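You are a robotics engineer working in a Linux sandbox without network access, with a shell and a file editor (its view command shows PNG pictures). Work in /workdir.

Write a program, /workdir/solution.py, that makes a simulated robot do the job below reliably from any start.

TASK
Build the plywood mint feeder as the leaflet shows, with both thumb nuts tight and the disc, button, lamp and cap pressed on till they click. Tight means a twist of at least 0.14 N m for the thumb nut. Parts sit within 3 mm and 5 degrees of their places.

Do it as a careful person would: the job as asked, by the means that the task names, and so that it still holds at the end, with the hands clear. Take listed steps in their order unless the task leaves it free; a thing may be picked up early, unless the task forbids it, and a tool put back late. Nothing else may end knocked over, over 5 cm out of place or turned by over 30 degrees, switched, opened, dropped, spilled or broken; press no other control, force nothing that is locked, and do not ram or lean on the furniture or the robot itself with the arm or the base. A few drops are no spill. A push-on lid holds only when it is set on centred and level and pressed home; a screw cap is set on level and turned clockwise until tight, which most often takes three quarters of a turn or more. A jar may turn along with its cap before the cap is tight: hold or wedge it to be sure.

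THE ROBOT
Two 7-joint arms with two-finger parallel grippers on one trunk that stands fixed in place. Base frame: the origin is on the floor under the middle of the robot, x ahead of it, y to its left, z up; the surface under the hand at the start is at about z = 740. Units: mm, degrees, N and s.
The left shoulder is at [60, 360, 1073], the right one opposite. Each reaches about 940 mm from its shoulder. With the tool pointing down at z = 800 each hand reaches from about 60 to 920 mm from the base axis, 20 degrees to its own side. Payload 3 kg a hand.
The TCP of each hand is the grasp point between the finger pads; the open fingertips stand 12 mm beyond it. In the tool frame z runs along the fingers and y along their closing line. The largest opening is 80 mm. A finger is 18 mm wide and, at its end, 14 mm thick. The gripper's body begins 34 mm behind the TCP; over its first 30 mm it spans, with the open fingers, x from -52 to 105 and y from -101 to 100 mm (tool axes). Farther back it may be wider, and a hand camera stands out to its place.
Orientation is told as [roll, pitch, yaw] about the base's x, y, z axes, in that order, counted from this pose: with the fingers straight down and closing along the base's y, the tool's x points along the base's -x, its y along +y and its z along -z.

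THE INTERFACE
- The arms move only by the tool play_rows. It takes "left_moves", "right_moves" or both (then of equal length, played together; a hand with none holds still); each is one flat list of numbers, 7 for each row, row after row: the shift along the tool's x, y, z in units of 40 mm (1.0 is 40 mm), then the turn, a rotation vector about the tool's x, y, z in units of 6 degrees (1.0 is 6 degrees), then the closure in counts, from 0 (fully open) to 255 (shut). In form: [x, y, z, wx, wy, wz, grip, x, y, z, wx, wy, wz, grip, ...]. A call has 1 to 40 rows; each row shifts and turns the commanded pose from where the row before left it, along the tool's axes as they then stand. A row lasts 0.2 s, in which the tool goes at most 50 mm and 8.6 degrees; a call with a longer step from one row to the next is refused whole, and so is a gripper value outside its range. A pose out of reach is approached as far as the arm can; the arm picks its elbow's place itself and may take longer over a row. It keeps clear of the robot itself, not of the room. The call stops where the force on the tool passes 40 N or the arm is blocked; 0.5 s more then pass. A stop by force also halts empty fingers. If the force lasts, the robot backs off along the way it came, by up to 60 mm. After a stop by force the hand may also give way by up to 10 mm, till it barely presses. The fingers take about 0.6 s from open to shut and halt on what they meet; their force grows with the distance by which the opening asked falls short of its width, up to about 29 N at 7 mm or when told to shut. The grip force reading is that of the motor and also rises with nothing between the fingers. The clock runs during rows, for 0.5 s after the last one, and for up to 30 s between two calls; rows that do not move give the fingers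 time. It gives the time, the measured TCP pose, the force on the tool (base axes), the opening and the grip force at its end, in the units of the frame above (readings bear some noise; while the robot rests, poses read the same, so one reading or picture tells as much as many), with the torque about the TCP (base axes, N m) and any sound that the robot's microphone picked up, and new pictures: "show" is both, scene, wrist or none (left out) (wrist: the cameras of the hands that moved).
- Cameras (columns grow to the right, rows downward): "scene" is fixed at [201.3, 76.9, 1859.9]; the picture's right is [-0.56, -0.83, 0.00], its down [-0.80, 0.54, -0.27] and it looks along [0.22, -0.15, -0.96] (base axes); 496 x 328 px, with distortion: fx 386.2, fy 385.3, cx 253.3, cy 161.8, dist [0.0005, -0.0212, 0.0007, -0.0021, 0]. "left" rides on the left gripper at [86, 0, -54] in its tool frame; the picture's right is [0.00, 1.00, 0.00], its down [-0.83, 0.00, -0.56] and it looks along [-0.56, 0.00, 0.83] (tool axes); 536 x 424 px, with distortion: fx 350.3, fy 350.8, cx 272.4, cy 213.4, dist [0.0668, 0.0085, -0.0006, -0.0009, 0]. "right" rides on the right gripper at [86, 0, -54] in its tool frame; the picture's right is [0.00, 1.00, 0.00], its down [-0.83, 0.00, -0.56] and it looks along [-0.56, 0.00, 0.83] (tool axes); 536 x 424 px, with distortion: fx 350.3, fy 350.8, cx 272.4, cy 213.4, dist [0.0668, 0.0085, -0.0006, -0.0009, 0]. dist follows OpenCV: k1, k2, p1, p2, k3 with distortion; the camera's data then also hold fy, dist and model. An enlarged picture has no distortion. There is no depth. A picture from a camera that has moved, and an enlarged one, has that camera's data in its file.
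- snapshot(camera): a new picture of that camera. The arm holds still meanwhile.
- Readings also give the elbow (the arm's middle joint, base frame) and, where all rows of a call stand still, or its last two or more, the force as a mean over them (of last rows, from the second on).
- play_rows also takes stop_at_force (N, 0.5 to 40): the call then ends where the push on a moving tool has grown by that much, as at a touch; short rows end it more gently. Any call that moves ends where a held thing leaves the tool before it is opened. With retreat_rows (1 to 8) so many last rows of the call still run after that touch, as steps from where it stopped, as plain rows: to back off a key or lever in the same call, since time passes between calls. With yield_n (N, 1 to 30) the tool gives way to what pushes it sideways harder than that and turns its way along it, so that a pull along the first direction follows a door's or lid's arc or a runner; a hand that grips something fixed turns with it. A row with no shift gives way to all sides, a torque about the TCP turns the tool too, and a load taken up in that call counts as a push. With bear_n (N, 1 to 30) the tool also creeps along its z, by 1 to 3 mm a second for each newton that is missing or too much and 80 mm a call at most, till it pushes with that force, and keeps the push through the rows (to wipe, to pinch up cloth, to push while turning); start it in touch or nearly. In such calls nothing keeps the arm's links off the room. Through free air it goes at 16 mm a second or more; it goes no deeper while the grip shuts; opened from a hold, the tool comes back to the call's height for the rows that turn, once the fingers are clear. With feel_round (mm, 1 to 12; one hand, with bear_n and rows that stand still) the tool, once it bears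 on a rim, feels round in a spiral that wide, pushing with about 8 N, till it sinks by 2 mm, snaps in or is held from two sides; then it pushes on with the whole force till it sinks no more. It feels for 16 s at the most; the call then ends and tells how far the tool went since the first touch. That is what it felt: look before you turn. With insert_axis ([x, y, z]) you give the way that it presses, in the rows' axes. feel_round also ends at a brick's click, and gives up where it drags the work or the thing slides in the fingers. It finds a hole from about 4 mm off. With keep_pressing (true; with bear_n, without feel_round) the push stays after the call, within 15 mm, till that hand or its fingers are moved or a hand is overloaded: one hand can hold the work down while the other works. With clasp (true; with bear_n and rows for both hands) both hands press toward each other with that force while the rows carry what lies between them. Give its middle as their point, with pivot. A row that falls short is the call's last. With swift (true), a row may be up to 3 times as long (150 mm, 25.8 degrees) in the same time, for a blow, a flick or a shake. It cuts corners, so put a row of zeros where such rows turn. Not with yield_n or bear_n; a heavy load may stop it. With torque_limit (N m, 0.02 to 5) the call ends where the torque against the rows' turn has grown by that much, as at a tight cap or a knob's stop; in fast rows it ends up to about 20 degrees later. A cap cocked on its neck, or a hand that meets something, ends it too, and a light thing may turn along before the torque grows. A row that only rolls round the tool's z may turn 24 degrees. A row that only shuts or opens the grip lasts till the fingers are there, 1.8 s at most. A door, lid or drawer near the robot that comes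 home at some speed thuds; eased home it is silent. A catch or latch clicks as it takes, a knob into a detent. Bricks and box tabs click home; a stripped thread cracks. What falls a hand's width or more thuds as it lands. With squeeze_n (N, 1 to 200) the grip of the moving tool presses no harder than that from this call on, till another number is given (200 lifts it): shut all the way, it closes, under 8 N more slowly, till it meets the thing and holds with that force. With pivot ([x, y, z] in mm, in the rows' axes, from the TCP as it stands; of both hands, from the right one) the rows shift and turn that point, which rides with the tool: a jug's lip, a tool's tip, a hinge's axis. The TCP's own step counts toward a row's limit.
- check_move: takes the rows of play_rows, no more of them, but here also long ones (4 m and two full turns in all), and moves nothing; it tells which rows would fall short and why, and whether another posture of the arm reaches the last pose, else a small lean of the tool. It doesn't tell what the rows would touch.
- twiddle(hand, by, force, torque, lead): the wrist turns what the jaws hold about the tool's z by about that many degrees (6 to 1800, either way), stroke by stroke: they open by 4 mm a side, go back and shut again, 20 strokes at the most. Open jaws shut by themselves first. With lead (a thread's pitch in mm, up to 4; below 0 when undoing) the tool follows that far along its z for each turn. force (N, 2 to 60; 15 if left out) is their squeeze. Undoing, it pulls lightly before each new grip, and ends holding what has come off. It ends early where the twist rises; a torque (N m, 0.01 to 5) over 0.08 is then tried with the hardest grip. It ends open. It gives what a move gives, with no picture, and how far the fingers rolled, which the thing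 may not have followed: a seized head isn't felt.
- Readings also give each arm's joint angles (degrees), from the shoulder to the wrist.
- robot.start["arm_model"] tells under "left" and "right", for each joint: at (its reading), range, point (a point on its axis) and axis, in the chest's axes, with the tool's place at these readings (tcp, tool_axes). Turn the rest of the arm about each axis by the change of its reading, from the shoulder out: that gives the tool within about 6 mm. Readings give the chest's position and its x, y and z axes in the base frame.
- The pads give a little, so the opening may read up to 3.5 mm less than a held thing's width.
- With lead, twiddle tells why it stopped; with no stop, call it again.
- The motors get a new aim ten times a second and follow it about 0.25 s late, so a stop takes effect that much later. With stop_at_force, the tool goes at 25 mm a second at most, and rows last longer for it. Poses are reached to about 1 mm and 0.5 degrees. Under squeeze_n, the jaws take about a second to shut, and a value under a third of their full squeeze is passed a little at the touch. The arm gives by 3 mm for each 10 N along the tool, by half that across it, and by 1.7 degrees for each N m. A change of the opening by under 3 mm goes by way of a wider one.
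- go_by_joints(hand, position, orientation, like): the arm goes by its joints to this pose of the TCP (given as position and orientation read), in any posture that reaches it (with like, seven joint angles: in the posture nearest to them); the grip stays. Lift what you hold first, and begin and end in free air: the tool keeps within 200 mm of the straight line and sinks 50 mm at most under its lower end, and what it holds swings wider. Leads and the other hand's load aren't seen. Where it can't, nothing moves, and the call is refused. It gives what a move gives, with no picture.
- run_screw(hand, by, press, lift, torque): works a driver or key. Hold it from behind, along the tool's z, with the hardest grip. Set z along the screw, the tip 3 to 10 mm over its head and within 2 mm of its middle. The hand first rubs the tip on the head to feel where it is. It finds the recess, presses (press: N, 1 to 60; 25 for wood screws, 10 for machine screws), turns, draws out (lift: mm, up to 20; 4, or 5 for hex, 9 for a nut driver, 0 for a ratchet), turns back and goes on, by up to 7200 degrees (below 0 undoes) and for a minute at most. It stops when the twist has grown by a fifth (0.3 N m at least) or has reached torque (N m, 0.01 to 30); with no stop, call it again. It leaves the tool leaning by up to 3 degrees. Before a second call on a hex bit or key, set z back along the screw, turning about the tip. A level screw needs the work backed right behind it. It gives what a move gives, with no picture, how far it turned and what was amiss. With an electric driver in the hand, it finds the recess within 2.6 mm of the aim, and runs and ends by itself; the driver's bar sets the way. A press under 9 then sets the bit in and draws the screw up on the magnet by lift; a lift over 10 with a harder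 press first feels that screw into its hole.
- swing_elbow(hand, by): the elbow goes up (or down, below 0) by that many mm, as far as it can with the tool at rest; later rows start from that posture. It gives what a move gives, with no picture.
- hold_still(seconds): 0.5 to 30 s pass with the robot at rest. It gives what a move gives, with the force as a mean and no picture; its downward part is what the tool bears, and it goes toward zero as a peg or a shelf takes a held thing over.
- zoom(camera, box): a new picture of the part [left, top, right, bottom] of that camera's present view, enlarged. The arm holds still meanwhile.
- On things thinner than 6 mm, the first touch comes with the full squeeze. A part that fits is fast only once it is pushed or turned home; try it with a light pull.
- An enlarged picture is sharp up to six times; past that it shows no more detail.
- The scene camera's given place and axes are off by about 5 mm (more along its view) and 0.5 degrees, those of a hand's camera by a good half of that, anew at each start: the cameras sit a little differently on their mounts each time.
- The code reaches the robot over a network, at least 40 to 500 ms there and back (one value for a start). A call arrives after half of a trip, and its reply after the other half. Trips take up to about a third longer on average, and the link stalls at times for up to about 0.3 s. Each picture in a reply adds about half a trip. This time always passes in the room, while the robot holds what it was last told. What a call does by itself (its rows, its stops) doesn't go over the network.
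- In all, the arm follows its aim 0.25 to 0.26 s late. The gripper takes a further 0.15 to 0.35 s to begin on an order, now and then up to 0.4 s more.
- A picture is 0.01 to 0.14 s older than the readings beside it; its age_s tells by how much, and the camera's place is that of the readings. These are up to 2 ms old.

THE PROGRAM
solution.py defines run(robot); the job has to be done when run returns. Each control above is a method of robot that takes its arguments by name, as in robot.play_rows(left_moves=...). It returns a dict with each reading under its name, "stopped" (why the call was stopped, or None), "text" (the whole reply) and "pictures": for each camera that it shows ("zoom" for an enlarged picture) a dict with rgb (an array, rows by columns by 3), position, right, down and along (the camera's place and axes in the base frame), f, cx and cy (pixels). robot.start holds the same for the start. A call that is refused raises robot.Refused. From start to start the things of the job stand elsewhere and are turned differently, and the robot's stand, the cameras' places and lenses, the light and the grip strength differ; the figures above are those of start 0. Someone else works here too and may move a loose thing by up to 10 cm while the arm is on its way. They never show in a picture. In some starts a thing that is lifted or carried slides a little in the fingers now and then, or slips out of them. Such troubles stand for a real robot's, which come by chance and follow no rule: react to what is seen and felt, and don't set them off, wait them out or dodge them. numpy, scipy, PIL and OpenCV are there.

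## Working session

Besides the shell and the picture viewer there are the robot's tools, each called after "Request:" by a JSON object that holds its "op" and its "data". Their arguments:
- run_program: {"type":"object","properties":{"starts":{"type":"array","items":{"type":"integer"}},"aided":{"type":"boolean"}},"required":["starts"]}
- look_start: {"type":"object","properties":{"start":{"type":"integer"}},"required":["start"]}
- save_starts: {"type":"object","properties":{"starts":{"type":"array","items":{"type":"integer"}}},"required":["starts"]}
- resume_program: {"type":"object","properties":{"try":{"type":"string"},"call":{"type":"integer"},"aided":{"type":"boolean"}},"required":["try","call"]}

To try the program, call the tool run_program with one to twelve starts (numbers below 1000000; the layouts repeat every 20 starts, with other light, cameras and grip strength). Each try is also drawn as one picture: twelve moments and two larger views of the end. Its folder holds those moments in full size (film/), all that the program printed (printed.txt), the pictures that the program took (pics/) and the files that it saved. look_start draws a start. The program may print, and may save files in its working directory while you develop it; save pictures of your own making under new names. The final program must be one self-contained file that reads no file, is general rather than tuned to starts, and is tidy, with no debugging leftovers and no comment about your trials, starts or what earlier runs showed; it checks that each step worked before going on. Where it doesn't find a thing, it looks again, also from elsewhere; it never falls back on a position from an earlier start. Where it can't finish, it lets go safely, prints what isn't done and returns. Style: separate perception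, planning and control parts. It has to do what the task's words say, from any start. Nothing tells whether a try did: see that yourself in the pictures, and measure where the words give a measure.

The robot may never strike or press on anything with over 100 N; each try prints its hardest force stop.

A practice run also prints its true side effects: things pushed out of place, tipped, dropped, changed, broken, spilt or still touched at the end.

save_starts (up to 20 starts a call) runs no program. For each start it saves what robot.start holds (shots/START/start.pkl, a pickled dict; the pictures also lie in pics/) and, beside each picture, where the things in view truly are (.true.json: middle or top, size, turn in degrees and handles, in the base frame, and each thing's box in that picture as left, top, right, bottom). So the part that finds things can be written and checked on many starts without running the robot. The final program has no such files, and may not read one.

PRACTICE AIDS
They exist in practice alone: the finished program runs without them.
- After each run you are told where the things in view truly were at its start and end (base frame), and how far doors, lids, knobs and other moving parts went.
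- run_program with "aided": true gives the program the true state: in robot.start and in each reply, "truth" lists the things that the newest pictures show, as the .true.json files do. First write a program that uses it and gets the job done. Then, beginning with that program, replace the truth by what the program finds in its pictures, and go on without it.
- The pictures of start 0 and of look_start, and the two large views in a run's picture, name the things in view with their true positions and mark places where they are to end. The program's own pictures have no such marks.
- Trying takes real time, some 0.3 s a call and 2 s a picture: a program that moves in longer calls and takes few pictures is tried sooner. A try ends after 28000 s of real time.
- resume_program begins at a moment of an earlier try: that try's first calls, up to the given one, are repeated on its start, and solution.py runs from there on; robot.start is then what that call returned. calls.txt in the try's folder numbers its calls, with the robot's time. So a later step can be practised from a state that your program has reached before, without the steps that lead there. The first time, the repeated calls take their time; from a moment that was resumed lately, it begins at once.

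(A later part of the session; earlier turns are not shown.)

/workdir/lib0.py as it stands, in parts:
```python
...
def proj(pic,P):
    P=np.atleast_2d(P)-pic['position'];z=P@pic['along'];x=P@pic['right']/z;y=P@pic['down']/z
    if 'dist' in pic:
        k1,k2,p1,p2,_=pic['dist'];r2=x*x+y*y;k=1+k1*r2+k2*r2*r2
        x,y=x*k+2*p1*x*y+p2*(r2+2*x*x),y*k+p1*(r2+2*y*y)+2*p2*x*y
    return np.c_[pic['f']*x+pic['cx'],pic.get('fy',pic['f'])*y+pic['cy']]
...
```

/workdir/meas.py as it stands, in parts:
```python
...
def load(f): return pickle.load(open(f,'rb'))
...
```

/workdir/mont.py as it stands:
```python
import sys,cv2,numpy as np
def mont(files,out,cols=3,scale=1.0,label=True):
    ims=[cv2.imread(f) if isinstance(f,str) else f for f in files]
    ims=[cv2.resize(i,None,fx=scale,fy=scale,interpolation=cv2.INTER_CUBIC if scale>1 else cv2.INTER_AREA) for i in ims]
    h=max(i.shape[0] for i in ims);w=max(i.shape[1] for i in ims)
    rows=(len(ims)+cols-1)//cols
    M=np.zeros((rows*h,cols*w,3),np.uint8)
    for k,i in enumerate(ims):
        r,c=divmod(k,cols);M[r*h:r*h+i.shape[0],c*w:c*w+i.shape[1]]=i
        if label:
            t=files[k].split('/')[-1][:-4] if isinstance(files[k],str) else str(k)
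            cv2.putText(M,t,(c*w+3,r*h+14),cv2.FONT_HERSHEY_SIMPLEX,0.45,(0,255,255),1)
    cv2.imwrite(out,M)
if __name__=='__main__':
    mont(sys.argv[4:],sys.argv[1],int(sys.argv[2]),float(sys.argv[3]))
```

Request:
{"op": "run_program", "data": {"starts": [20,21,22,23,24,25,26,27,28,29], "aided": true}}

```text
start 20: the program ran to its end; ended at 11 s after 4 calls; force stops 0; side effects: none; picture: runs/007_start20/film.png
truly, at the start (base frame, mm): feeder base middle [480.0, -39.0, 751.0], turned -94.0 degrees; side wall middle [370.0, 175.0, 790.0], turned -90.0 degrees; cross brace middle [338.0, 305.0, 758.0], turned -90.0 degrees; side wall middle [370.0, 125.0, 790.0], turned -90.0 degrees; cross brace middle [382.0, 305.0, 758.0], turned -90.0 degrees; servo plate middle [460.0, 305.0, 759.0], turned -90.0 degrees; controller board middle [489.0, 150.0, 756.0], turned -101.0 degrees; block battery middle [524.0, 308.0, 749.0], turned 94.0 degrees; catch dish middle [624.0, -6.0, 750.0], turned -93.0 degrees; hopper bridge middle [332.0, -40.0, 759.0], turned 0.0 degrees; feeder deck middle [385.0, -290.0, 785.0], turned -90.0 degrees; servo middle [455.0, -452.0, 766.0], turned -151.0 degrees; spacer middle [649.0, -255.0, 752.0], turned 100.0 degrees; spacer middle [289.0, -86.0, 752.0], turned 11.0 degrees; hopper tube middle [628.0, -367.0, 782.0], turned 48.0 degrees; start button middle [632.0, -434.0, 756.0], turned -32.0 degrees
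truly, at the end (base frame, mm): feeder base middle [480.0, -39.0, 751.0], turned -94.0 degrees; side wall middle [370.0, 175.0, 790.0], turned -90.0 degrees; cross brace middle [338.0, 305.0, 758.0], turned -90.0 degrees; side wall middle [370.0, 125.0, 790.0], turned -90.0 degrees; cross brace middle [382.0, 305.0, 758.0], turned -90.0 degrees; servo plate middle [460.0, 305.0, 759.0], turned -90.0 degrees; controller board middle [489.0, 150.0, 756.0], turned -101.0 degrees; block battery middle [524.0, 308.0, 749.0], turned 94.0 degrees; catch dish middle [624.0, -6.0, 750.0], turned -93.0 degrees; hopper bridge middle [332.0, -40.0, 759.0], turned 0.0 degrees; feeder deck middle [385.0, -290.0, 785.0], turned -90.0 degrees; servo middle [455.0, -452.0, 766.0], turned -151.0 degrees; spacer middle [649.0, -255.0, 752.0], turned 100.0 degrees; spacer middle [289.0, -86.0, 752.0], turned 11.0 degrees; hopper tube middle [628.0, -367.0, 782.0], turned 48.0 degrees; start button middle [632.0, -434.0, 756.0], turned -32.0 degrees
5271.397886753082 5294.8984117507935

start 21: the program ran to its end; ended at 9 s after 4 calls; force stops 0; side effects: none; picture: runs/007_start21/film.png
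truly, at the start (base frame, mm): feeder base middle [520.0, 10.0, 751.0], turned -90.0 degrees; side wall middle [420.0, 225.0, 790.0], turned -90.0 degrees; cross brace middle [388.0, 355.0, 758.0], turned -90.0 degrees; side wall middle [420.0, 175.0, 790.0], turned -90.0 degrees; cross brace middle [432.0, 355.0, 758.0], turned -90.0 degrees; servo plate middle [510.0, 355.0, 759.0], turned -90.0 degrees; controller board middle [537.0, 205.0, 756.0], turned -92.0 degrees; block battery middle [641.0, 352.0, 749.0], turned -59.0 degrees; catch dish middle [658.0, 61.0, 750.0], turned -171.0 degrees; hopper bridge middle [382.0, 10.0, 759.0], turned 0.0 degrees; feeder deck middle [435.0, -240.0, 785.0], turned -90.0 degrees; servo middle [563.0, -413.0, 750.0], turned 28.0 degrees; spacer middle [339.0, -210.0, 752.0], turned 50.0 degrees; spacer middle [479.0, -398.0, 752.0], turned 164.0 degrees; hopper tube middle [677.0, -113.0, 782.0], turned -51.0 degrees; start button middle [370.0, -111.0, 769.0], turned -49.0 degrees
truly, at the end (base frame, mm): feeder base middle [520.0, 10.0, 751.0], turned -90.0 degrees; side wall middle [420.0, 225.0, 790.0], turned -90.0 degrees; cross brace middle [388.0, 355.0, 758.0], turned -90.0 degrees; side wall middle [420.0, 175.0, 790.0], turned -90.0 degrees; cross brace middle [432.0, 355.0, 758.0], turned -90.0 degrees; servo plate middle [510.0, 355.0, 759.0], turned -90.0 degrees; controller board middle [537.0, 205.0, 756.0], turned -92.0 degrees; hopper bridge middle [382.0, 10.0, 759.0], turned 0.0 degrees; feeder deck middle [435.0, -240.0, 785.0], turned -90.0 degrees; servo middle [563.0, -413.0, 750.0], turned 28.0 degrees; spacer middle [339.0, -210.0, 752.0], turned 50.0 degrees; spacer middle [479.0,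 -398.0, 752.0], turned 164.0 degrees; hopper tube middle [677.0, -113.0, 782.0], turned -51.0 degrees; start button middle [370.0, -111.0, 769.0], turned -49.0 degrees; pilot lamp middle [662.0, -28.0, 756.0], turned -89.0 degrees; thumb nut middle [677.0, -243.0, 747.0], turned 69.0 degrees
5316.531873464584 5332.7904143333435

start 22: the program ran to its end; ended at 10 s after 4 calls; force stops 0; side effects: none; picture: runs/007_start22/film.png
truly, at the start (base frame, mm): feeder base middle [631.0, -45.0, 751.0], turned -91.0 degrees; side wall middle [520.0, 175.0, 790.0], turned -90.0 degrees; cross brace middle [488.0, 305.0, 758.0], turned -90.0 degrees; side wall middle [520.0, 125.0, 790.0], turned -90.0 degrees; cross brace middle [532.0, 305.0, 758.0], turned -90.0 degrees; servo plate middle [610.0, 305.0, 759.0], turned -90.0 degrees; controller board middle [818.0, 275.0, 746.0], turned -138.0 degrees; block battery middle [685.0, 246.0, 749.0], turned -64.0 degrees; catch dish middle [774.0, -47.0, 750.0], turned -115.0 degrees; hopper bridge middle [482.0, -40.0, 759.0], turned 0.0 degrees; feeder deck middle [535.0, -290.0, 785.0], turned -90.0 degrees; servo middle [653.0, -521.0, 766.0], turned -5.0 degrees; spacer middle [631.0, -462.0, 752.0], turned 94.0 degrees; spacer middle [763.0, -474.0, 752.0], turned 122.0 degrees; hopper tube middle [841.0, -260.0, 782.0], turned 178.0 degrees; start button middle [801.0, -321.0, 756.0], turned -179.0 degrees
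truly, at the end (base frame, mm): feeder base middle [631.0, -45.0, 751.0], turned -91.0 degrees; side wall middle [520.0, 175.0, 790.0], turned -90.0 degrees; cross brace middle [488.0, 305.0, 758.0], turned -90.0 degrees; side wall middle [520.0, 125.0, 790.0], turned -90.0 degrees; cross brace middle [532.0, 305.0, 758.0], turned -90.0 degrees; servo plate middle [610.0, 305.0, 759.0], turned -90.0 degrees; controller board middle [818.0, 275.0, 746.0], turned -138.0 degrees; block battery middle [685.0, 246.0, 749.0], turned -64.0 degrees; catch dish middle [774.0, -47.0, 750.0], turned -115.0 degrees; hopper bridge middle [482.0, -40.0, 759.0], turned 0.0 degrees; feeder deck middle [535.0, -290.0, 785.0], turned -90.0 degrees; servo middle [653.0, -521.0, 766.0], turned -5.0 degrees; spacer middle [631.0, -462.0, 752.0], turned 94.0 degrees; spacer middle [763.0, -474.0, 752.0], turned 122.0 degrees; hopper tube middle [841.0, -260.0, 782.0], turned 178.0 degrees; start button middle [801.0, -321.0, 756.0], turned -179.0 degrees
5315.219485759735 5331.64128947258

start 23: the program ran to its end; ended at 9 s after 4 calls; force stops 0; side effects: none; picture: runs/007_start23/film.png
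truly, at the start (base frame, mm): feeder base middle [511.0, -73.0, 751.0], turned -92.0 degrees; side wall middle [420.0, 125.0, 790.0], turned -90.0 degrees; cross brace middle [388.0, 255.0, 758.0], turned -90.0 degrees; side wall middle [420.0, 75.0, 790.0], turned -90.0 degrees; cross brace middle [432.0, 255.0, 758.0], turned -90.0 degrees; servo plate middle [510.0, 255.0, 759.0], turned -90.0 degrees; controller board middle [556.0, 119.0, 756.0], turned 89.0 degrees; block battery middle [600.0, 333.0, 749.0], turned 80.0 degrees; catch dish middle [678.0, 222.0, 750.0], turned 107.0 degrees; hopper bridge middle [382.0, -90.0, 759.0], turned 0.0 degrees; feeder deck middle [435.0, -340.0, 785.0], turned -90.0 degrees; servo middle [731.0, -332.0, 766.0], turned -139.0 degrees; spacer middle [353.0, -480.0, 752.0], turned 124.0 degrees; spacer middle [654.0, -213.0, 752.0], turned -46.0 degrees; hopper tube middle [662.0, -69.0, 782.0], turned -141.0 degrees; start button middle [540.0, -512.0, 756.0], turned 126.0 degrees
truly, at the end (base frame, mm): feeder base middle [511.0, -73.0, 751.0], turned -92.0 degrees; side wall middle [420.0, 125.0, 790.0], turned -90.0 degrees; cross brace middle [388.0, 255.0, 758.0], turned -90.0 degrees; side wall middle [420.0, 75.0, 790.0], turned -90.0 degrees; cross brace middle [432.0, 255.0, 758.0], turned -90.0 degrees; servo plate middle [510.0, 255.0, 759.0], turned -90.0 degrees; controller board middle [556.0, 119.0, 756.0], turned 89.0 degrees; block battery middle [600.0, 333.0, 749.0], turned 80.0 degrees; catch dish middle [678.0, 222.0, 750.0], turned 107.0 degrees; hopper bridge middle [382.0, -90.0, 759.0], turned 0.0 degrees; feeder deck middle [435.0, -340.0, 785.0], turned -90.0 degrees; servo middle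 [731.0, -332.0, 766.0], turned -139.0 degrees; spacer middle [353.0, -480.0, 752.0], turned 124.0 degrees; spacer middle [654.0, -213.0, 752.0], turned -46.0 degrees; hopper tube middle [662.0, -69.0, 782.0], turned -141.0 degrees; start button middle [540.0, -512.0, 756.0], turned 126.0 degrees
5217.900036811829 5241.5088765621185

start 24: the program ran to its end; ended at 11 s after 4 calls; force stops 0; side effects: none; picture: runs/007_start24/film.png
truly, at the start (base frame, mm): feeder base middle [420.0, -40.0, 751.0], turned -90.0 degrees; side wall middle [320.0, 175.0, 790.0], turned -90.0 degrees; cross brace middle [288.0, 305.0, 758.0], turned -90.0 degrees; side wall middle [320.0, 125.0, 790.0], turned -90.0 degrees; cross brace middle [332.0, 305.0, 758.0], turned -90.0 degrees; servo plate middle [410.0, 305.0, 759.0], turned -90.0 degrees; controller board middle [441.0, 147.0, 756.0], turned -93.0 degrees; block battery middle [562.0, 33.0, 749.0], turned -162.0 degrees; catch dish middle [276.0, -159.0, 750.0], turned 4.0 degrees; hopper bridge middle [282.0, -40.0, 759.0], turned 0.0 degrees; feeder deck middle [335.0, -290.0, 785.0], turned -90.0 degrees; servo middle [358.0, -473.0, 766.0], turned 21.0 degrees; spacer middle [476.0, -371.0, 757.0], turned 163.0 degrees; spacer middle [436.0, -451.0, 752.0], turned 45.0 degrees; hopper tube middle [541.0, -33.0, 782.0], turned 158.0 degrees; start button middle [563.0, -259.0, 756.0], turned 97.0 degrees
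truly, at the end (base frame, mm): feeder base middle [420.0, -40.0, 751.0], turned -90.0 degrees; side wall middle [320.0, 175.0, 790.0], turned -90.0 degrees; cross brace middle [288.0, 305.0, 758.0], turned -90.0 degrees; side wall middle [320.0, 125.0, 790.0], turned -90.0 degrees; cross brace middle [332.0, 305.0, 758.0], turned -90.0 degrees; servo plate middle [410.0, 305.0, 759.0], turned -90.0 degrees; controller board middle [441.0, 147.0, 756.0], turned -93.0 degrees; block battery middle [562.0, 33.0, 749.0], turned -162.0 degrees; catch dish middle [276.0, -159.0, 750.0], turned 4.0 degrees; hopper bridge middle [282.0, -40.0, 759.0], turned 0.0 degrees; feeder deck middle [335.0, -290.0, 785.0], turned -90.0 degrees; servo middle [358.0, -473.0, 766.0], turned 21.0 degrees; spacer middle [476.0, -371.0, 757.0], turned 163.0 degrees; spacer middle [436.0, -451.0, 752.0], turned 45.0 degrees; hopper tube middle [541.0, -33.0, 782.0], turned 158.0 degrees; start button middle [563.0, -259.0, 756.0], turned 97.0 degrees
5218.781341791153 5245.556332349777

start 25: the program ran to its end; ended at 11 s after 4 calls; force stops 0; side effects: none; picture: runs/007_start25/film.png
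truly, at the start (base frame, mm): feeder base middle [463.0, 76.0, 751.0], turned -90.0 degrees; side wall middle [370.0, 275.0, 790.0], turned -90.0 degrees; cross brace middle [338.0, 405.0, 758.0], turned -90.0 degrees; side wall middle [370.0, 225.0, 790.0], turned -90.0 degrees; cross brace middle [382.0, 405.0, 758.0], turned -90.0 degrees; servo plate middle [460.0, 405.0, 759.0], turned -90.0 degrees; controller board middle [493.0, 251.0, 756.0], turned -90.0 degrees; block battery middle [567.0, 389.0, 749.0], turned -128.0 degrees; catch dish middle [686.0, 373.0, 750.0], turned 81.0 degrees; hopper bridge middle [332.0, 60.0, 759.0], turned 0.0 degrees; feeder deck middle [385.0, -190.0, 785.0], turned -90.0 degrees; servo middle [720.0, -347.0, 766.0], turned -133.0 degrees; spacer middle [686.0, -210.0, 752.0], turned -43.0 degrees; spacer middle [583.0, -210.0, 752.0], turned -120.0 degrees; hopper tube middle [593.0, 71.0, 782.0], turned -76.0 degrees; start button middle [402.0, -70.0, 756.0], turned -77.0 degrees
truly, at the end (base frame, mm): feeder base middle [463.0, 76.0, 751.0], turned -90.0 degrees; side wall middle [370.0, 275.0, 790.0], turned -90.0 degrees; cross brace middle [338.0, 405.0, 758.0], turned -90.0 degrees; side wall middle [370.0, 225.0, 790.0], turned -90.0 degrees; cross brace middle [382.0, 405.0, 758.0], turned -90.0 degrees; servo plate middle [460.0, 405.0, 759.0], turned -90.0 degrees; controller board middle [493.0, 251.0, 756.0], turned -90.0 degrees; block battery middle [567.0, 389.0, 749.0], turned -128.0 degrees; catch dish middle [686.0, 373.0, 750.0], turned 81.0 degrees; hopper bridge middle [332.0, 60.0, 759.0], turned 0.0 degrees; feeder deck middle [385.0, -190.0, 785.0], turned -90.0 degrees; servo middle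 [720.0, -347.0, 766.0], turned -133.0 degrees; spacer middle [686.0, -210.0, 752.0], turned -43.0 degrees; spacer middle [583.0, -210.0, 752.0], turned -120.0 degrees; hopper tube middle [593.0, 71.0, 782.0], turned -76.0 degrees; start button middle [402.0, -70.0, 756.0], turned -77.0 degrees
5216.637603759766 5245.306090354919

start 26: the program ran to its end; ended at 10 s after 4 calls; force stops 0; side effects: none; picture: runs/007_start26/film.png
truly, at the start (base frame, mm): feeder base middle [462.0, -38.0, 751.0], turned -79.0 degrees; side wall middle [370.0, 175.0, 790.0], turned -90.0 degrees; cross brace middle [338.0, 305.0, 758.0], turned -90.0 degrees; side wall middle [370.0, 125.0, 790.0], turned -90.0 degrees; cross brace middle [382.0, 305.0, 758.0], turned -90.0 degrees; servo plate middle [460.0, 305.0, 759.0], turned -90.0 degrees; controller board middle [494.0, 145.0, 756.0], turned -82.0 degrees; block battery middle [659.0, 314.0, 749.0], turned -93.0 degrees; catch dish middle [611.0, 52.0, 750.0], turned -167.0 degrees; hopper bridge middle [332.0, -40.0, 759.0], turned 0.0 degrees; feeder deck middle [385.0, -290.0, 785.0], turned -90.0 degrees; servo middle [712.0, -233.0, 766.0], turned -130.0 degrees; spacer middle [408.0, -444.0, 752.0], turned -21.0 degrees; spacer middle [650.0, -294.0, 752.0], turned -144.0 degrees; hopper tube middle [535.0, 277.0, 782.0], turned 170.0 degrees; start button middle [613.0, -168.0, 756.0], turned 171.0 degrees
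truly, at the end (base frame, mm): feeder base middle [462.0, -38.0, 751.0], turned -79.0 degrees; side wall middle [370.0, 175.0, 790.0], turned -90.0 degrees; cross brace middle [338.0, 305.0, 758.0], turned -90.0 degrees; side wall middle [370.0, 125.0, 790.0], turned -90.0 degrees; cross brace middle [382.0, 305.0, 758.0], turned -90.0 degrees; servo plate middle [460.0, 305.0, 759.0], turned -90.0 degrees; controller board middle [494.0, 145.0, 756.0], turned -82.0 degrees; block battery middle [659.0, 314.0, 749.0], turned -93.0 degrees; catch dish middle [611.0, 52.0, 750.0], turned -167.0 degrees; hopper bridge middle [332.0, -40.0, 759.0], turned 0.0 degrees; feeder deck middle [385.0, -290.0, 785.0], turned -90.0 degrees; servo middle [712.0, -233.0, 766.0], turned -130.0 degrees; spacer middle [408.0, -444.0, 752.0], turned -21.0 degrees; spacer middle [650.0, -294.0, 752.0], turned -144.0 degrees; hopper tube middle [535.0, 277.0, 782.0], turned 170.0 degrees; start button middle [613.0, -168.0, 756.0], turned 171.0 degrees
5267.368853330612 5290.382824897766

start 27: the program ran to its end; ended at 10 s after 4 calls; force stops 0; side effects: none; picture: runs/007_start27/film.png
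truly, at the start (base frame, mm): feeder base middle [431.0, -12.0, 751.0], turned -88.0 degrees; side wall middle [320.0, 225.0, 790.0], turned -90.0 degrees; cross brace middle [288.0, 355.0, 758.0], turned -90.0 degrees; side wall middle [320.0, 175.0, 790.0], turned -90.0 degrees; cross brace middle [332.0, 355.0, 758.0], turned -90.0 degrees; servo plate middle [410.0, 355.0, 759.0], turned -90.0 degrees; controller board middle [532.0, 316.0, 746.0], turned -180.0 degrees; block battery middle [481.0, 419.0, 749.0], turned 127.0 degrees; catch dish middle [589.0, -10.0, 750.0], turned -97.0 degrees; hopper bridge middle [282.0, 10.0, 759.0], turned 0.0 degrees; feeder deck middle [335.0, -240.0, 785.0], turned -90.0 degrees; servo middle [231.0, -166.0, 766.0], turned -112.0 degrees; spacer middle [611.0, -170.0, 752.0], turned 73.0 degrees; spacer middle [601.0, -300.0, 752.0], turned -128.0 degrees; hopper tube middle [586.0, -102.0, 782.0], turned -137.0 degrees; start button middle [549.0, -165.0, 756.0], turned 107.0 degrees
truly, at the end (base frame, mm): feeder base middle [431.0, -12.0, 751.0], turned -88.0 degrees; side wall middle [320.0, 225.0, 790.0], turned -90.0 degrees; cross brace middle [288.0, 355.0, 758.0], turned -90.0 degrees; side wall middle [320.0, 175.0, 790.0], turned -90.0 degrees; cross brace middle [332.0, 355.0, 758.0], turned -90.0 degrees; servo plate middle [410.0, 355.0, 759.0], turned -90.0 degrees; controller board middle [532.0, 316.0, 746.0], turned -180.0 degrees; block battery middle [481.0, 419.0, 749.0], turned 127.0 degrees; catch dish middle [589.0, -10.0, 750.0], turned -97.0 degrees; hopper bridge middle [282.0, 10.0, 759.0], turned 0.0 degrees; feeder deck middle [335.0, -240.0, 785.0], turned -90.0 degrees; servo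 middle [231.0, -166.0, 766.0], turned -112.0 degrees; spacer middle [611.0, -170.0, 752.0], turned 73.0 degrees; spacer middle [601.0, -300.0, 752.0], turned -128.0 degrees; hopper tube middle [586.0, -102.0, 782.0], turned -137.0 degrees; start button middle [549.0, -165.0, 756.0], turned 107.0 degrees
5215.856454133987 5239.641430854797

start 28: the program ran to its end; ended at 9 s after 4 calls; force stops 0; side effects: none; picture: runs/007_start28/film.png
truly, at the start (base frame, mm): feeder base middle [497.0, -112.0, 751.0], turned 108.0 degrees; side wall middle [370.0, 125.0, 790.0], turned -90.0 degrees; side wall middle [370.0, 75.0, 790.0], turned -90.0 degrees; cross brace middle [382.0, 255.0, 758.0], turned -90.0 degrees; servo plate middle [460.0, 255.0, 759.0], turned -90.0 degrees; controller board middle [310.0, 24.0, 746.0], turned -10.0 degrees; block battery middle [569.0, 307.0, 749.0], turned 142.0 degrees; catch dish middle [557.0, 220.0, 750.0], turned 157.0 degrees; hopper bridge middle [332.0, -90.0, 759.0], turned 0.0 degrees; feeder deck middle [385.0, -340.0, 785.0], turned -90.0 degrees; servo middle [482.0, 60.0, 766.0], turned 176.0 degrees; spacer middle [684.0, -434.0, 752.0], turned 122.0 degrees; spacer middle [288.0, -250.0, 752.0], turned -63.0 degrees; hopper tube middle [634.0, -309.0, 782.0], turned -90.0 degrees; start button middle [636.0, -434.0, 756.0], turned -63.0 degrees; pilot lamp middle [385.0, -474.0, 756.0], turned -139.0 degrees
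truly, at the end (base frame, mm): feeder base middle [497.0, -112.0, 751.0], turned 108.0 degrees; side wall middle [370.0, 125.0, 790.0], turned -90.0 degrees; cross brace middle [338.0, 255.0, 758.0], turned -90.0 degrees; side wall middle [370.0, 75.0, 790.0], turned -90.0 degrees; cross brace middle [382.0, 255.0, 758.0], turned -90.0 degrees; servo plate middle [460.0, 255.0, 759.0], turned -90.0 degrees; controller board middle [310.0, 24.0, 746.0], turned -10.0 degrees; block battery middle [569.0, 307.0, 749.0], turned 142.0 degrees; catch dish middle [557.0, 220.0, 750.0], turned 157.0 degrees; hopper bridge middle [332.0, -90.0, 759.0], turned 0.0 degrees; feeder deck middle [385.0, -340.0, 785.0], turned -90.0 degrees; servo middle [482.0, 60.0, 766.0], turned 176.0 degrees; spacer middle [684.0, -434.0, 752.0], turned 122.0 degrees; spacer middle [288.0, -250.0, 752.0], turned -63.0 degrees; hopper tube middle [634.0, -309.0, 782.0], turned -90.0 degrees; start button middle [636.0, -434.0, 756.0], turned -63.0 degrees
5268.2467539310455 5289.30628156662

start 29: the program ran to its end; ended at 12 s after 4 calls; force stops 0; side effects: none; picture: runs/007_start29/film.png
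truly, at the start (base frame, mm): feeder base middle [529.0, 27.0, 751.0], turned -94.0 degrees; side wall middle [420.0, 225.0, 790.0], turned -90.0 degrees; cross brace middle [388.0, 355.0, 758.0], turned -90.0 degrees; side wall middle [420.0, 175.0, 790.0], turned -90.0 degrees; cross brace middle [432.0, 355.0, 758.0], turned -90.0 degrees; servo plate middle [510.0, 355.0, 759.0], turned -90.0 degrees; controller board middle [536.0, 196.0, 756.0], turned -87.0 degrees; block battery middle [710.0, 367.0, 749.0], turned -75.0 degrees; catch dish middle [673.0, 78.0, 750.0], turned -87.0 degrees; hopper bridge middle [382.0, 10.0, 759.0], turned 0.0 degrees; feeder deck middle [435.0, -240.0, 785.0], turned -90.0 degrees; servo middle [553.0, -411.0, 750.0], turned 173.0 degrees; spacer middle [538.0, -157.0, 752.0], turned 45.0 degrees; spacer middle [425.0, -11.0, 752.0], turned 91.0 degrees; hopper tube middle [649.0, -87.0, 782.0], turned 15.0 degrees; start button middle [384.0, -100.0, 756.0], turned 31.0 degrees
truly, at the end (base frame, mm): feeder base middle [529.0, 27.0, 751.0], turned -94.0 degrees; side wall middle [420.0, 225.0, 790.0], turned -90.0 degrees; cross brace middle [388.0, 355.0, 758.0], turned -90.0 degrees; side wall middle [420.0, 175.0, 790.0], turned -90.0 degrees; cross brace middle [432.0, 355.0, 758.0], turned -90.0 degrees; servo plate middle [510.0, 355.0, 759.0], turned -90.0 degrees; controller board middle [536.0, 196.0, 756.0], turned -87.0 degrees; block battery middle [710.0, 367.0, 749.0], turned -75.0 degrees; hopper bridge middle [382.0, 10.0, 759.0], turned 0.0 degrees; feeder deck middle [435.0, -240.0, 785.0], turned -90.0 degrees; servo middle [553.0, -411.0, 750.0], turned 173.0 degrees; spacer middle [538.0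, -157.0, 752.0], turned 45.0 degrees; spacer middle [425.0, -11.0, 752.0], turned 91.0 degrees; hopper tube middle [649.0, -87.0, 782.0], turned 15.0 degrees; start button middle [384.0, -100.0, 756.0], turned 31.0 degrees; pilot lamp middle [654.0, -325.0, 756.0], turned 163.0 degrees
5267.810071229935 5291.359549999237
```

Request:
{"op": "run_program", "data": {"starts": [30,31,32,33,34,35,36,37,38,39], "aided": true}}

```text
start 30: the program ran to its end; ended at 9 s after 4 calls; force stops 0; side effects: none; picture: runs/008_start30/film.png
truly, at the start (base frame, mm): feeder base middle [626.0, -28.0, 751.0], turned -95.0 degrees; side wall middle [520.0, 175.0, 790.0], turned -90.0 degrees; cross brace middle [488.0, 305.0, 758.0], turned -90.0 degrees; side wall middle [520.0, 125.0, 790.0], turned -90.0 degrees; cross brace middle [532.0, 305.0, 758.0], turned -90.0 degrees; servo plate middle [610.0, 305.0, 759.0], turned -90.0 degrees; controller board middle [645.0, 158.0, 756.0], turned -97.0 degrees; block battery middle [763.0, 316.0, 749.0], turned -120.0 degrees; catch dish middle [765.0, 50.0, 750.0], turned -18.0 degrees; hopper bridge middle [482.0, -40.0, 759.0], turned 0.0 degrees; feeder deck middle [535.0, -290.0, 785.0], turned -90.0 degrees; servo middle [775.0, -387.0, 766.0], turned -68.0 degrees; spacer middle [635.0, -204.0, 752.0], turned -11.0 degrees; spacer middle [744.0, -441.0, 752.0], turned 28.0 degrees; hopper tube middle [769.0, -175.0, 782.0], turned 104.0 degrees; start button middle [702.0, -454.0, 756.0], turned 62.0 degrees
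truly, at the end (base frame, mm): feeder base middle [626.0, -28.0, 751.0], turned -95.0 degrees; side wall middle [520.0, 175.0, 790.0], turned -90.0 degrees; cross brace middle [488.0, 305.0, 758.0], turned -90.0 degrees; side wall middle [520.0, 125.0, 790.0], turned -90.0 degrees; cross brace middle [532.0, 305.0, 758.0], turned -90.0 degrees; servo plate middle [610.0, 305.0, 759.0], turned -90.0 degrees; controller board middle [645.0, 158.0, 756.0], turned -97.0 degrees; block battery middle [763.0, 316.0, 749.0], turned -120.0 degrees; catch dish middle [765.0, 50.0, 750.0], turned -18.0 degrees; hopper bridge middle [482.0, -40.0, 759.0], turned 0.0 degrees; feeder deck middle [535.0, -290.0, 785.0], turned -90.0 degrees; spacer middle [635.0, -204.0, 752.0], turned -11.0 degrees; hopper tube middle [769.0, -175.0, 782.0], turned 104.0 degrees; start button middle [702.0, -454.0, 756.0], turned 62.0 degrees; pilot lamp middle [752.0, -100.0, 756.0], turned -126.0 degrees; thumb nut middle [623.0, -168.0, 747.0], turned 4.0 degrees
5509.506148576736 5527.091184854507

start 31: the program ran to its end; ended at 11 s after 4 calls; force stops 0; side effects: none; picture: runs/008_start31/film.png
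truly, at the start (base frame, mm): feeder base middle [428.0, -91.0, 751.0], turned -96.0 degrees; side wall middle [320.0, 125.0, 790.0], turned -90.0 degrees; cross brace middle [288.0, 255.0, 758.0], turned -90.0 degrees; side wall middle [320.0, 75.0, 790.0], turned -90.0 degrees; cross brace middle [332.0, 255.0, 758.0], turned -90.0 degrees; servo plate middle [410.0, 255.0, 759.0], turned -90.0 degrees; controller board middle [440.0, 101.0, 756.0], turned -90.0 degrees; block battery middle [562.0, 256.0, 749.0], turned 44.0 degrees; catch dish middle [565.0, -10.0, 750.0], turned 166.0 degrees; hopper bridge middle [282.0, -90.0, 759.0], turned 0.0 degrees; feeder deck middle [335.0, -340.0, 785.0], turned -90.0 degrees; servo middle [258.0, -207.0, 766.0], turned -176.0 degrees; spacer middle [220.0, -247.0, 752.0], turned -74.0 degrees; spacer middle [690.0, -416.0, 752.0], turned -79.0 degrees; hopper tube middle [558.0, -145.0, 782.0], turned 22.0 degrees; start button middle [563.0, -524.0, 756.0], turned -98.0 degrees
truly, at the end (base frame, mm): feeder base middle [428.0, -91.0, 751.0], turned -96.0 degrees; side wall middle [320.0, 125.0, 790.0], turned -90.0 degrees; cross brace middle [288.0, 255.0, 758.0], turned -90.0 degrees; side wall middle [320.0, 75.0, 790.0], turned -90.0 degrees; cross brace middle [332.0, 255.0, 758.0], turned -90.0 degrees; servo plate middle [410.0, 255.0, 759.0], turned -90.0 degrees; controller board middle [440.0, 101.0, 756.0], turned -90.0 degrees; block battery middle [562.0, 256.0, 749.0], turned 44.0 degrees; catch dish middle [565.0, -10.0, 750.0], turned 166.0 degrees; hopper bridge middle [282.0, -90.0, 759.0], turned 0.0 degrees; feeder deck middle [335.0, -340.0, 785.0], turned -90.0 degrees; servo middle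 [258.0, -207.0, 766.0], turned -176.0 degrees; spacer middle [220.0, -247.0, 752.0], turned -74.0 degrees; hopper tube middle [558.0, -145.0, 782.0], turned 22.0 degrees; start button middle [563.0, -524.0, 756.0], turned -98.0 degrees; pilot lamp middle [504.0, -514.0, 756.0], turned -177.0 degrees
5513.245109081268 5531.780869483948

start 32: the program ran to its end; ended at 10 s after 4 calls; force stops 0; side effects: none; picture: runs/008_start32/film.png
truly, at the start (base frame, mm): feeder base middle [418.0, -30.0, 751.0], turned -89.0 degrees; side wall middle [320.0, 175.0, 790.0], turned -90.0 degrees; cross brace middle [288.0, 305.0, 758.0], turned -90.0 degrees; side wall middle [320.0, 125.0, 790.0], turned -90.0 degrees; cross brace middle [332.0, 305.0, 758.0], turned -90.0 degrees; servo plate middle [410.0, 305.0, 759.0], turned -90.0 degrees; controller board middle [435.0, 152.0, 756.0], turned -90.0 degrees; block battery middle [365.0, 423.0, 749.0], turned -78.0 degrees; catch dish middle [578.0, -26.0, 750.0], turned -21.0 degrees; hopper bridge middle [282.0, -40.0, 759.0], turned 0.0 degrees; feeder deck middle [335.0, -290.0, 785.0], turned -90.0 degrees; servo middle [485.0, -240.0, 769.0], turned -90.0 degrees; spacer middle [450.0, -433.0, 752.0], turned -102.0 degrees; spacer middle [460.0, -517.0, 752.0], turned 9.0 degrees; hopper tube middle [580.0, -269.0, 782.0], turned -70.0 degrees; start button middle [552.0, -205.0, 756.0], turned -27.0 degrees
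truly, at the end (base frame, mm): feeder base middle [418.0, -30.0, 751.0], turned -89.0 degrees; side wall middle [320.0, 175.0, 790.0], turned -90.0 degrees; cross brace middle [288.0, 305.0, 758.0], turned -90.0 degrees; side wall middle [320.0, 125.0, 790.0], turned -90.0 degrees; cross brace middle [332.0, 305.0, 758.0], turned -90.0 degrees; servo plate middle [410.0, 305.0, 759.0], turned -90.0 degrees; controller board middle [435.0, 152.0, 756.0], turned -90.0 degrees; block battery middle [365.0, 423.0, 749.0], turned -78.0 degrees; catch dish middle [578.0, -26.0, 750.0], turned -21.0 degrees; hopper bridge middle [282.0, -40.0, 759.0], turned 0.0 degrees; feeder deck middle [335.0, -290.0, 785.0], turned -90.0 degrees; servo middle [485.0, -240.0, 769.0], turned -90.0 degrees; spacer middle [450.0, -433.0, 752.0], turned -102.0 degrees; spacer middle [460.0, -517.0, 752.0], turned 9.0 degrees; hopper tube middle [580.0, -269.0, 782.0], turned -70.0 degrees; start button middle [552.0, -205.0, 756.0], turned -27.0 degrees
5463.358492612839 5488.187747001648

start 33: the program ran to its end; ended at 9 s after 4 calls; force stops 0; side effects: none; picture: runs/008_start33/film.png
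truly, at the start (base frame, mm): feeder base middle [529.0, -88.0, 751.0], turned -89.0 degrees; side wall middle [420.0, 125.0, 790.0], turned -90.0 degrees; cross brace middle [388.0, 255.0, 758.0], turned -90.0 degrees; side wall middle [420.0, 75.0, 790.0], turned -90.0 degrees; cross brace middle [432.0, 255.0, 758.0], turned -90.0 degrees; servo plate middle [510.0, 255.0, 759.0], turned -90.0 degrees; controller board middle [536.0, 109.0, 756.0], turned -94.0 degrees; block battery middle [579.0, 230.0, 749.0], turned 6.0 degrees; catch dish middle [665.0, -40.0, 750.0], turned -16.0 degrees; hopper bridge middle [382.0, -90.0, 759.0], turned 0.0 degrees; feeder deck middle [435.0, -340.0, 785.0], turned -90.0 degrees; servo middle [684.0, -323.0, 766.0], turned 173.0 degrees; spacer middle [802.0, -405.0, 752.0], turned 137.0 degrees; spacer middle [547.0, -521.0, 752.0], turned 103.0 degrees; hopper tube middle [357.0, 25.0, 782.0], turned 36.0 degrees; start button middle [716.0, -386.0, 756.0], turned 69.0 degrees
truly, at the end (base frame, mm): feeder base middle [529.0, -88.0, 751.0], turned -89.0 degrees; side wall middle [420.0, 125.0, 790.0], turned -90.0 degrees; cross brace middle [388.0, 255.0, 758.0], turned -90.0 degrees; side wall middle [420.0, 75.0, 790.0], turned -90.0 degrees; cross brace middle [432.0, 255.0, 758.0], turned -90.0 degrees; servo plate middle [510.0, 255.0, 759.0], turned -90.0 degrees; controller board middle [536.0, 109.0, 756.0], turned -94.0 degrees; block battery middle [579.0, 230.0, 749.0], turned 6.0 degrees; catch dish middle [665.0, -40.0, 750.0], turned -16.0 degrees; hopper bridge middle [382.0, -90.0, 759.0], turned 0.0 degrees; feeder deck middle [435.0, -340.0, 785.0], turned -90.0 degrees; servo middle [684.0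, -323.0, 766.0], turned 173.0 degrees; spacer middle [802.0, -405.0, 752.0], turned 137.0 degrees; spacer middle [547.0, -521.0, 752.0], turned 103.0 degrees; hopper tube middle [357.0, 25.0, 782.0], turned 36.0 degrees; start button middle [716.0, -386.0, 756.0], turned 69.0 degrees
5509.539703369141 5525.83256149292

start 34: the program ran to its end; ended at 10 s after 4 calls; force stops 0; side effects: none; picture: runs/008_start34/film.png
truly, at the start (base frame, mm): feeder base middle [654.0, 56.0, 751.0], turned -148.0 degrees; side wall middle [520.0, 275.0, 790.0], turned -90.0 degrees; cross brace middle [488.0, 405.0, 758.0], turned -90.0 degrees; side wall middle [520.0, 225.0, 790.0], turned -90.0 degrees; cross brace middle [532.0, 405.0, 758.0], turned -90.0 degrees; servo plate middle [610.0, 405.0, 759.0], turned -90.0 degrees; controller board middle [640.0, 251.0, 756.0], turned -90.0 degrees; block battery middle [673.0, 493.0, 749.0], turned 118.0 degrees; catch dish middle [834.0, 383.0, 750.0], turned -143.0 degrees; hopper bridge middle [482.0, 60.0, 759.0], turned 0.0 degrees; feeder deck middle [535.0, -190.0, 785.0], turned -90.0 degrees; servo middle [541.0, -332.0, 766.0], turned -176.0 degrees; spacer middle [498.0, -41.0, 752.0], turned 129.0 degrees; spacer middle [590.0, -310.0, 752.0], turned 88.0 degrees; hopper tube middle [680.0, 352.0, 782.0], turned -176.0 degrees; start button middle [651.0, -390.0, 756.0], turned -135.0 degrees
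truly, at the end (base frame, mm): feeder base middle [654.0, 56.0, 751.0], turned -148.0 degrees; side wall middle [520.0, 275.0, 790.0], turned -90.0 degrees; cross brace middle [488.0, 405.0, 758.0], turned -90.0 degrees; side wall middle [520.0, 225.0, 790.0], turned -90.0 degrees; cross brace middle [532.0, 405.0, 758.0], turned -90.0 degrees; servo plate middle [610.0, 405.0, 759.0], turned -90.0 degrees; hopper bridge middle [482.0, 60.0, 759.0], turned 0.0 degrees; feeder deck middle [535.0, -190.0, 785.0], turned -90.0 degrees; servo middle [541.0, -332.0, 766.0], turned -176.0 degrees; spacer middle [498.0, -41.0, 752.0], turned 129.0 degrees; spacer middle [590.0, -310.0, 752.0], turned 88.0 degrees; start button middle [651.0, -390.0, 756.0], turned -135.0 degrees; pilot lamp middle [802.0, -285.0, 756.0], turned -176.0 degrees; thumb nut middle [635.0, -328.0, 750.0], turned -52.0 degrees; thumb nut middle [630.0, -251.0, 747.0], turned 67.0 degrees
5467.012525558472 5490.4437963962555

start 35: the program ran to its end; ended at 9 s after 4 calls; force stops 0; side effects: none; picture: runs/008_start35/film.png
truly, at the start (base frame, mm): feeder base middle [475.0, 64.0, 751.0], turned -91.0 degrees; side wall middle [370.0, 275.0, 790.0], turned -90.0 degrees; cross brace middle [338.0, 405.0, 758.0], turned -90.0 degrees; side wall middle [370.0, 225.0, 790.0], turned -90.0 degrees; cross brace middle [382.0, 405.0, 758.0], turned -90.0 degrees; servo plate middle [460.0, 405.0, 759.0], turned -90.0 degrees; controller board middle [490.0, 251.0, 756.0], turned -90.0 degrees; block battery middle [592.0, 443.0, 749.0], turned -120.0 degrees; catch dish middle [564.0, 362.0, 750.0], turned 180.0 degrees; hopper bridge middle [332.0, 60.0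, 759.0], turned 0.0 degrees; feeder deck middle [385.0, -190.0, 785.0], turned -90.0 degrees; servo middle [624.0, -58.0, 766.0], turned 91.0 degrees; spacer middle [291.0, -33.0, 752.0], turned -160.0 degrees; spacer middle [580.0, -37.0, 752.0], turned 102.0 degrees; hopper tube middle [349.0, -60.0, 782.0], turned 171.0 degrees; start button middle [533.0, -273.0, 761.0], turned -80.0 degrees
truly, at the end (base frame, mm): feeder base middle [475.0, 64.0, 751.0], turned -91.0 degrees; side wall middle [370.0, 275.0, 790.0], turned -90.0 degrees; cross brace middle [338.0, 405.0, 758.0], turned -90.0 degrees; side wall middle [370.0, 225.0, 790.0], turned -90.0 degrees; cross brace middle [382.0, 405.0, 758.0], turned -90.0 degrees; servo plate middle [460.0, 405.0, 759.0], turned -90.0 degrees; controller board middle [490.0, 251.0, 756.0], turned -90.0 degrees; catch dish middle [564.0, 362.0, 750.0], turned 180.0 degrees; hopper bridge middle [332.0, 60.0, 759.0], turned 0.0 degrees; feeder deck middle [385.0, -190.0, 785.0], turned -90.0 degrees; servo middle [624.0, -58.0, 766.0], turned 91.0 degrees; spacer middle [291.0, -33.0, 752.0], turned -160.0 degrees; spacer middle [580.0, -37.0, 752.0], turned 102.0 degrees; hopper tube middle [349.0, -60.0, 782.0], turned 171.0 degrees; start button middle [533.0, -273.0, 761.0], turned -80.0 degrees; pilot lamp middle [405.0, -341.0, 756.0], turned 109.0 degrees
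5545.611832141876 5560.367713212967

start 36: the program ran to its end; ended at 10 s after 4 calls; force stops 0; side effects: none; picture: runs/008_start36/film.png
truly, at the start (base frame, mm): feeder base middle [506.0, -103.0, 751.0], turned 84.0 degrees; side wall middle [420.0, 125.0, 790.0], turned -90.0 degrees; cross brace middle [388.0, 255.0, 758.0], turned -90.0 degrees; side wall middle [420.0, 75.0, 790.0], turned -90.0 degrees; cross brace middle [432.0, 255.0, 758.0], turned -90.0 degrees; servo plate middle [510.0, 255.0, 759.0], turned -90.0 degrees; controller board middle [667.0, 229.0, 746.0], turned 122.0 degrees; catch dish middle [672.0, -37.0, 750.0], turned 66.0 degrees; hopper bridge middle [382.0, -90.0, 759.0], turned 0.0 degrees; feeder deck middle [435.0, -340.0, 785.0], turned -90.0 degrees; servo middle [380.0, -203.0, 766.0], turned 104.0 degrees; spacer middle [679.0, -257.0, 752.0], turned 135.0 degrees; spacer middle [656.0, -367.0, 752.0], turned -91.0 degrees; hopper tube middle [665.0, -130.0, 782.0], turned -132.0 degrees; start button middle [682.0, -219.0, 756.0], turned 55.0 degrees; pilot lamp middle [629.0, -212.0, 756.0], turned 177.0 degrees
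truly, at the end (base frame, mm): feeder base middle [506.0, -103.0, 751.0], turned 84.0 degrees; side wall middle [420.0, 125.0, 790.0], turned -90.0 degrees; cross brace middle [388.0, 255.0, 758.0], turned -90.0 degrees; side wall middle [420.0, 75.0, 790.0], turned -90.0 degrees; cross brace middle [432.0, 255.0, 758.0], turned -90.0 degrees; servo plate middle [510.0, 255.0, 759.0], turned -90.0 degrees; block battery middle [546.0, 374.0, 749.0], turned 95.0 degrees; catch dish middle [672.0, -37.0, 750.0], turned 66.0 degrees; hopper bridge middle [382.0, -90.0, 759.0], turned 0.0 degrees; feeder deck middle [435.0, -340.0, 785.0], turned -90.0 degrees; servo middle [380.0, -203.0, 766.0], turned 104.0 degrees; spacer middle [679.0, -257.0, 752.0], turned 135.0 degrees; spacer middle [656.0, -367.0, 752.0], turned -91.0 degrees; hopper tube middle [665.0, -130.0, 782.0], turned -132.0 degrees; start button middle [682.0, -219.0, 756.0], turned 55.0 degrees; pilot lamp middle [629.0, -212.0, 756.0], turned 177.0 degrees
5508.2432680130005 5526.9442002773285

start 37: the program ran to its end; ended at 11 s after 4 calls; force stops 0; side effects: none; picture: runs/008_start37/film.png
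truly, at the start (base frame, mm): feeder base middle [558.0, 123.0, 751.0], turned -84.0 degrees; side wall middle [470.0, 325.0, 790.0], turned -90.0 degrees; cross brace middle [438.0, 455.0, 758.0], turned -90.0 degrees; side wall middle [470.0, 275.0, 790.0], turned -90.0 degrees; cross brace middle [482.0, 455.0, 758.0], turned -90.0 degrees; servo plate middle [560.0, 455.0, 759.0], turned -90.0 degrees; controller board middle [768.0, 476.0, 746.0], turned 117.0 degrees; block battery middle [656.0, 444.0, 749.0], turned -92.0 degrees; catch dish middle [725.0, 181.0, 750.0], turned -92.0 degrees; hopper bridge middle [432.0, 110.0, 759.0], turned 0.0 degrees; feeder deck middle [485.0, -140.0, 785.0], turned -90.0 degrees; servo middle [635.0, -90.0, 769.0], turned -90.0 degrees; spacer middle [720.0, 2.0, 752.0], turned 140.0 degrees; spacer middle [747.0, -221.0, 752.0], turned -54.0 degrees; hopper tube middle [679.0, 93.0, 782.0], turned -81.0 degrees; start button middle [686.0, 43.0, 756.0], turned 81.0 degrees
truly, at the end (base frame, mm): feeder base middle [558.0, 123.0, 751.0], turned -84.0 degrees; side wall middle [470.0, 325.0, 790.0], turned -90.0 degrees; cross brace middle [438.0, 455.0, 758.0], turned -90.0 degrees; side wall middle [470.0, 275.0, 790.0], turned -90.0 degrees; cross brace middle [482.0, 455.0, 758.0], turned -90.0 degrees; servo plate middle [560.0, 455.0, 759.0], turned -90.0 degrees; block battery middle [656.0, 444.0, 749.0], turned -92.0 degrees; hopper bridge middle [432.0, 110.0, 759.0], turned 0.0 degrees; feeder deck middle [485.0, -140.0, 785.0], turned -90.0 degrees; pilot lamp middle [590.0, -41.0, 756.0], turned 168.0 degrees; thumb nut middle [393.0, -116.0, 747.0], turned 30.0 degrees; pocket disc middle [711.0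, 324.0, 749.0], turned -86.0 degrees
5542.808886051178 5559.341591358185

start 38: the program ran to its end; ended at 10 s after 4 calls; force stops 0; side effects: none; picture: runs/008_start38/film.png
truly, at the start (base frame, mm): feeder base middle [461.0, -53.0, 751.0], turned -87.0 degrees; side wall middle [370.0, 175.0, 790.0], turned -90.0 degrees; cross brace middle [338.0, 305.0, 758.0], turned -90.0 degrees; side wall middle [370.0, 125.0, 790.0], turned -90.0 degrees; cross brace middle [382.0, 305.0, 758.0], turned -90.0 degrees; servo plate middle [460.0, 305.0, 759.0], turned -90.0 degrees; controller board middle [559.0, 314.0, 746.0], turned 133.0 degrees; block battery middle [474.0, 213.0, 749.0], turned -82.0 degrees; catch dish middle [622.0, -36.0, 750.0], turned -107.0 degrees; hopper bridge middle [332.0, -40.0, 759.0], turned 0.0 degrees; feeder deck middle [385.0, -290.0, 785.0], turned -90.0 degrees; servo middle [629.0, -240.0, 766.0], turned 25.0 degrees; spacer middle [599.0, -156.0, 752.0], turned -2.0 degrees; spacer middle [513.0, -301.0, 752.0], turned 136.0 degrees; hopper tube middle [497.0, 103.0, 782.0], turned -91.0 degrees; start button middle [614.0, -396.0, 756.0], turned 111.0 degrees
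truly, at the end (base frame, mm): feeder base middle [461.0, -53.0, 751.0], turned -87.0 degrees; side wall middle [370.0, 175.0, 790.0], turned -90.0 degrees; cross brace middle [338.0, 305.0, 758.0], turned -90.0 degrees; side wall middle [370.0, 125.0, 790.0], turned -90.0 degrees; cross brace middle [382.0, 305.0, 758.0], turned -90.0 degrees; servo plate middle [460.0, 305.0, 759.0], turned -90.0 degrees; controller board middle [559.0, 314.0, 746.0], turned 133.0 degrees; block battery middle [474.0, 213.0, 749.0], turned -82.0 degrees; catch dish middle [622.0, -36.0, 750.0], turned -107.0 degrees; hopper bridge middle [332.0, -40.0, 759.0], turned 0.0 degrees; feeder deck middle [385.0, -290.0, 785.0], turned -90.0 degrees; servo middle [629.0, -240.0, 766.0], turned 25.0 degrees; spacer middle [599.0, -156.0, 752.0], turned -2.0 degrees; spacer middle [513.0, -301.0, 752.0], turned 136.0 degrees; hopper tube middle [497.0, 103.0, 782.0], turned -91.0 degrees; start button middle [614.0, -396.0, 756.0], turned 111.0 degrees
5464.779062509537 5487.946456670761

start 39: the program ran to its end; ended at 9 s after 4 calls; force stops 0; side effects: none; picture: runs/008_start39/film.png
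truly, at the start (base frame, mm): feeder base middle [531.0, 20.0, 751.0], turned -94.0 degrees; side wall middle [420.0, 225.0, 790.0], turned -90.0 degrees; cross brace middle [388.0, 355.0, 758.0], turned -90.0 degrees; side wall middle [420.0, 175.0, 790.0], turned -90.0 degrees; cross brace middle [432.0, 355.0, 758.0], turned -90.0 degrees; servo plate middle [510.0, 355.0, 759.0], turned -90.0 degrees; controller board middle [540.0, 201.0, 756.0], turned -90.0 degrees; block battery middle [672.0, 415.0, 749.0], turned -125.0 degrees; catch dish middle [667.0, 107.0, 750.0], turned -89.0 degrees; hopper bridge middle [382.0, 10.0, 759.0], turned 0.0 degrees; feeder deck middle [435.0, -240.0, 785.0], turned -90.0 degrees; servo middle [733.0, -262.0, 766.0], turned 154.0 degrees; spacer middle [663.0, -182.0, 752.0], turned 64.0 degrees; spacer middle [490.0, -118.0, 752.0], turned -173.0 degrees; hopper tube middle [597.0, -134.0, 782.0], turned 140.0 degrees; start button middle [675.0, -135.0, 756.0], turned -94.0 degrees
truly, at the end (base frame, mm): feeder base middle [531.0, 20.0, 751.0], turned -94.0 degrees; side wall middle [420.0, 225.0, 790.0], turned -90.0 degrees; cross brace middle [388.0, 355.0, 758.0], turned -90.0 degrees; side wall middle [420.0, 175.0, 790.0], turned -90.0 degrees; cross brace middle [432.0, 355.0, 758.0], turned -90.0 degrees; servo plate middle [510.0, 355.0, 759.0], turned -90.0 degrees; controller board middle [540.0, 201.0, 756.0], turned -90.0 degrees; block battery middle [672.0, 415.0, 749.0], turned -125.0 degrees; hopper bridge middle [382.0, 10.0, 759.0], turned 0.0 degrees; feeder deck middle [435.0, -240.0, 785.0], turned -90.0 degrees; servo middle [733.0, -262.0, 766.0], turned 154.0 degrees; spacer middle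 [490.0, -118.0, 752.0], turned -173.0 degrees; pilot lamp middle [646.0, -272.0, 756.0], turned -42.0 degrees; thumb nut middle [487.0, -472.0, 747.0], turned 55.0 degrees; thumb nut middle [600.0, -330.0, 752.0], turned -135.0 degrees; pocket disc middle [650.0, 257.0, 749.0], turned -94.0 degrees
5463.335669994354 5485.767346858978
```

```bash
cd /workdir; cat > t3.py <<'E'
from meas import *
import glob
ims=[]
for s in range(20,40):
    d=glob.glob(f'runs/00[78]_start{s}')[0];S=load(d+'/survey.pkl')
    pics=[r['pictures'][k] for r in S for k in('left','right')]
    xs=np.arange(900,150,-1.5);ys=np.arange(600,-600,-1.5);Yg,Xg=np.meshgrid(ys,xs);P=np.c_[Xg.ravel(),Yg.ravel(),np.full(Xg.size,750)]
    best=np.full(Xg.shape,1e9);out=np.zeros(Xg.shape+(3,),np.uint8)
    for p in pics:
        uv=proj(p,P).astype(np.float32).reshape(Xg.shape+(2,));im=cv2.remap(p['rgb'],uv[...,0],uv[...,1],1)
        ok=(uv[...,0]>0)&(uv[...,0]<535)&(uv[...,1]>0)&(uv[...,1]<423)&((uv[...,1]<300)|(abs(uv[...,0]-272)<130))
        dd=np.where(ok,np.hypot(Xg-p['position'][0],Yg-p['position'][1]),1e9);m=dd<best;best[m]=dd[m];out[m]=im[m]
    cv2.imwrite(f'v/m{s}.png',out[:,:,::-1])
E
python3 t3.py; python3 mont.py v/a.png 3 0.82 v/m2[0-9].png v/m3[01].png;python3 mont.py v/b.png 3 0.82 v/m3[2-9].png
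```

```text
(no output)
```

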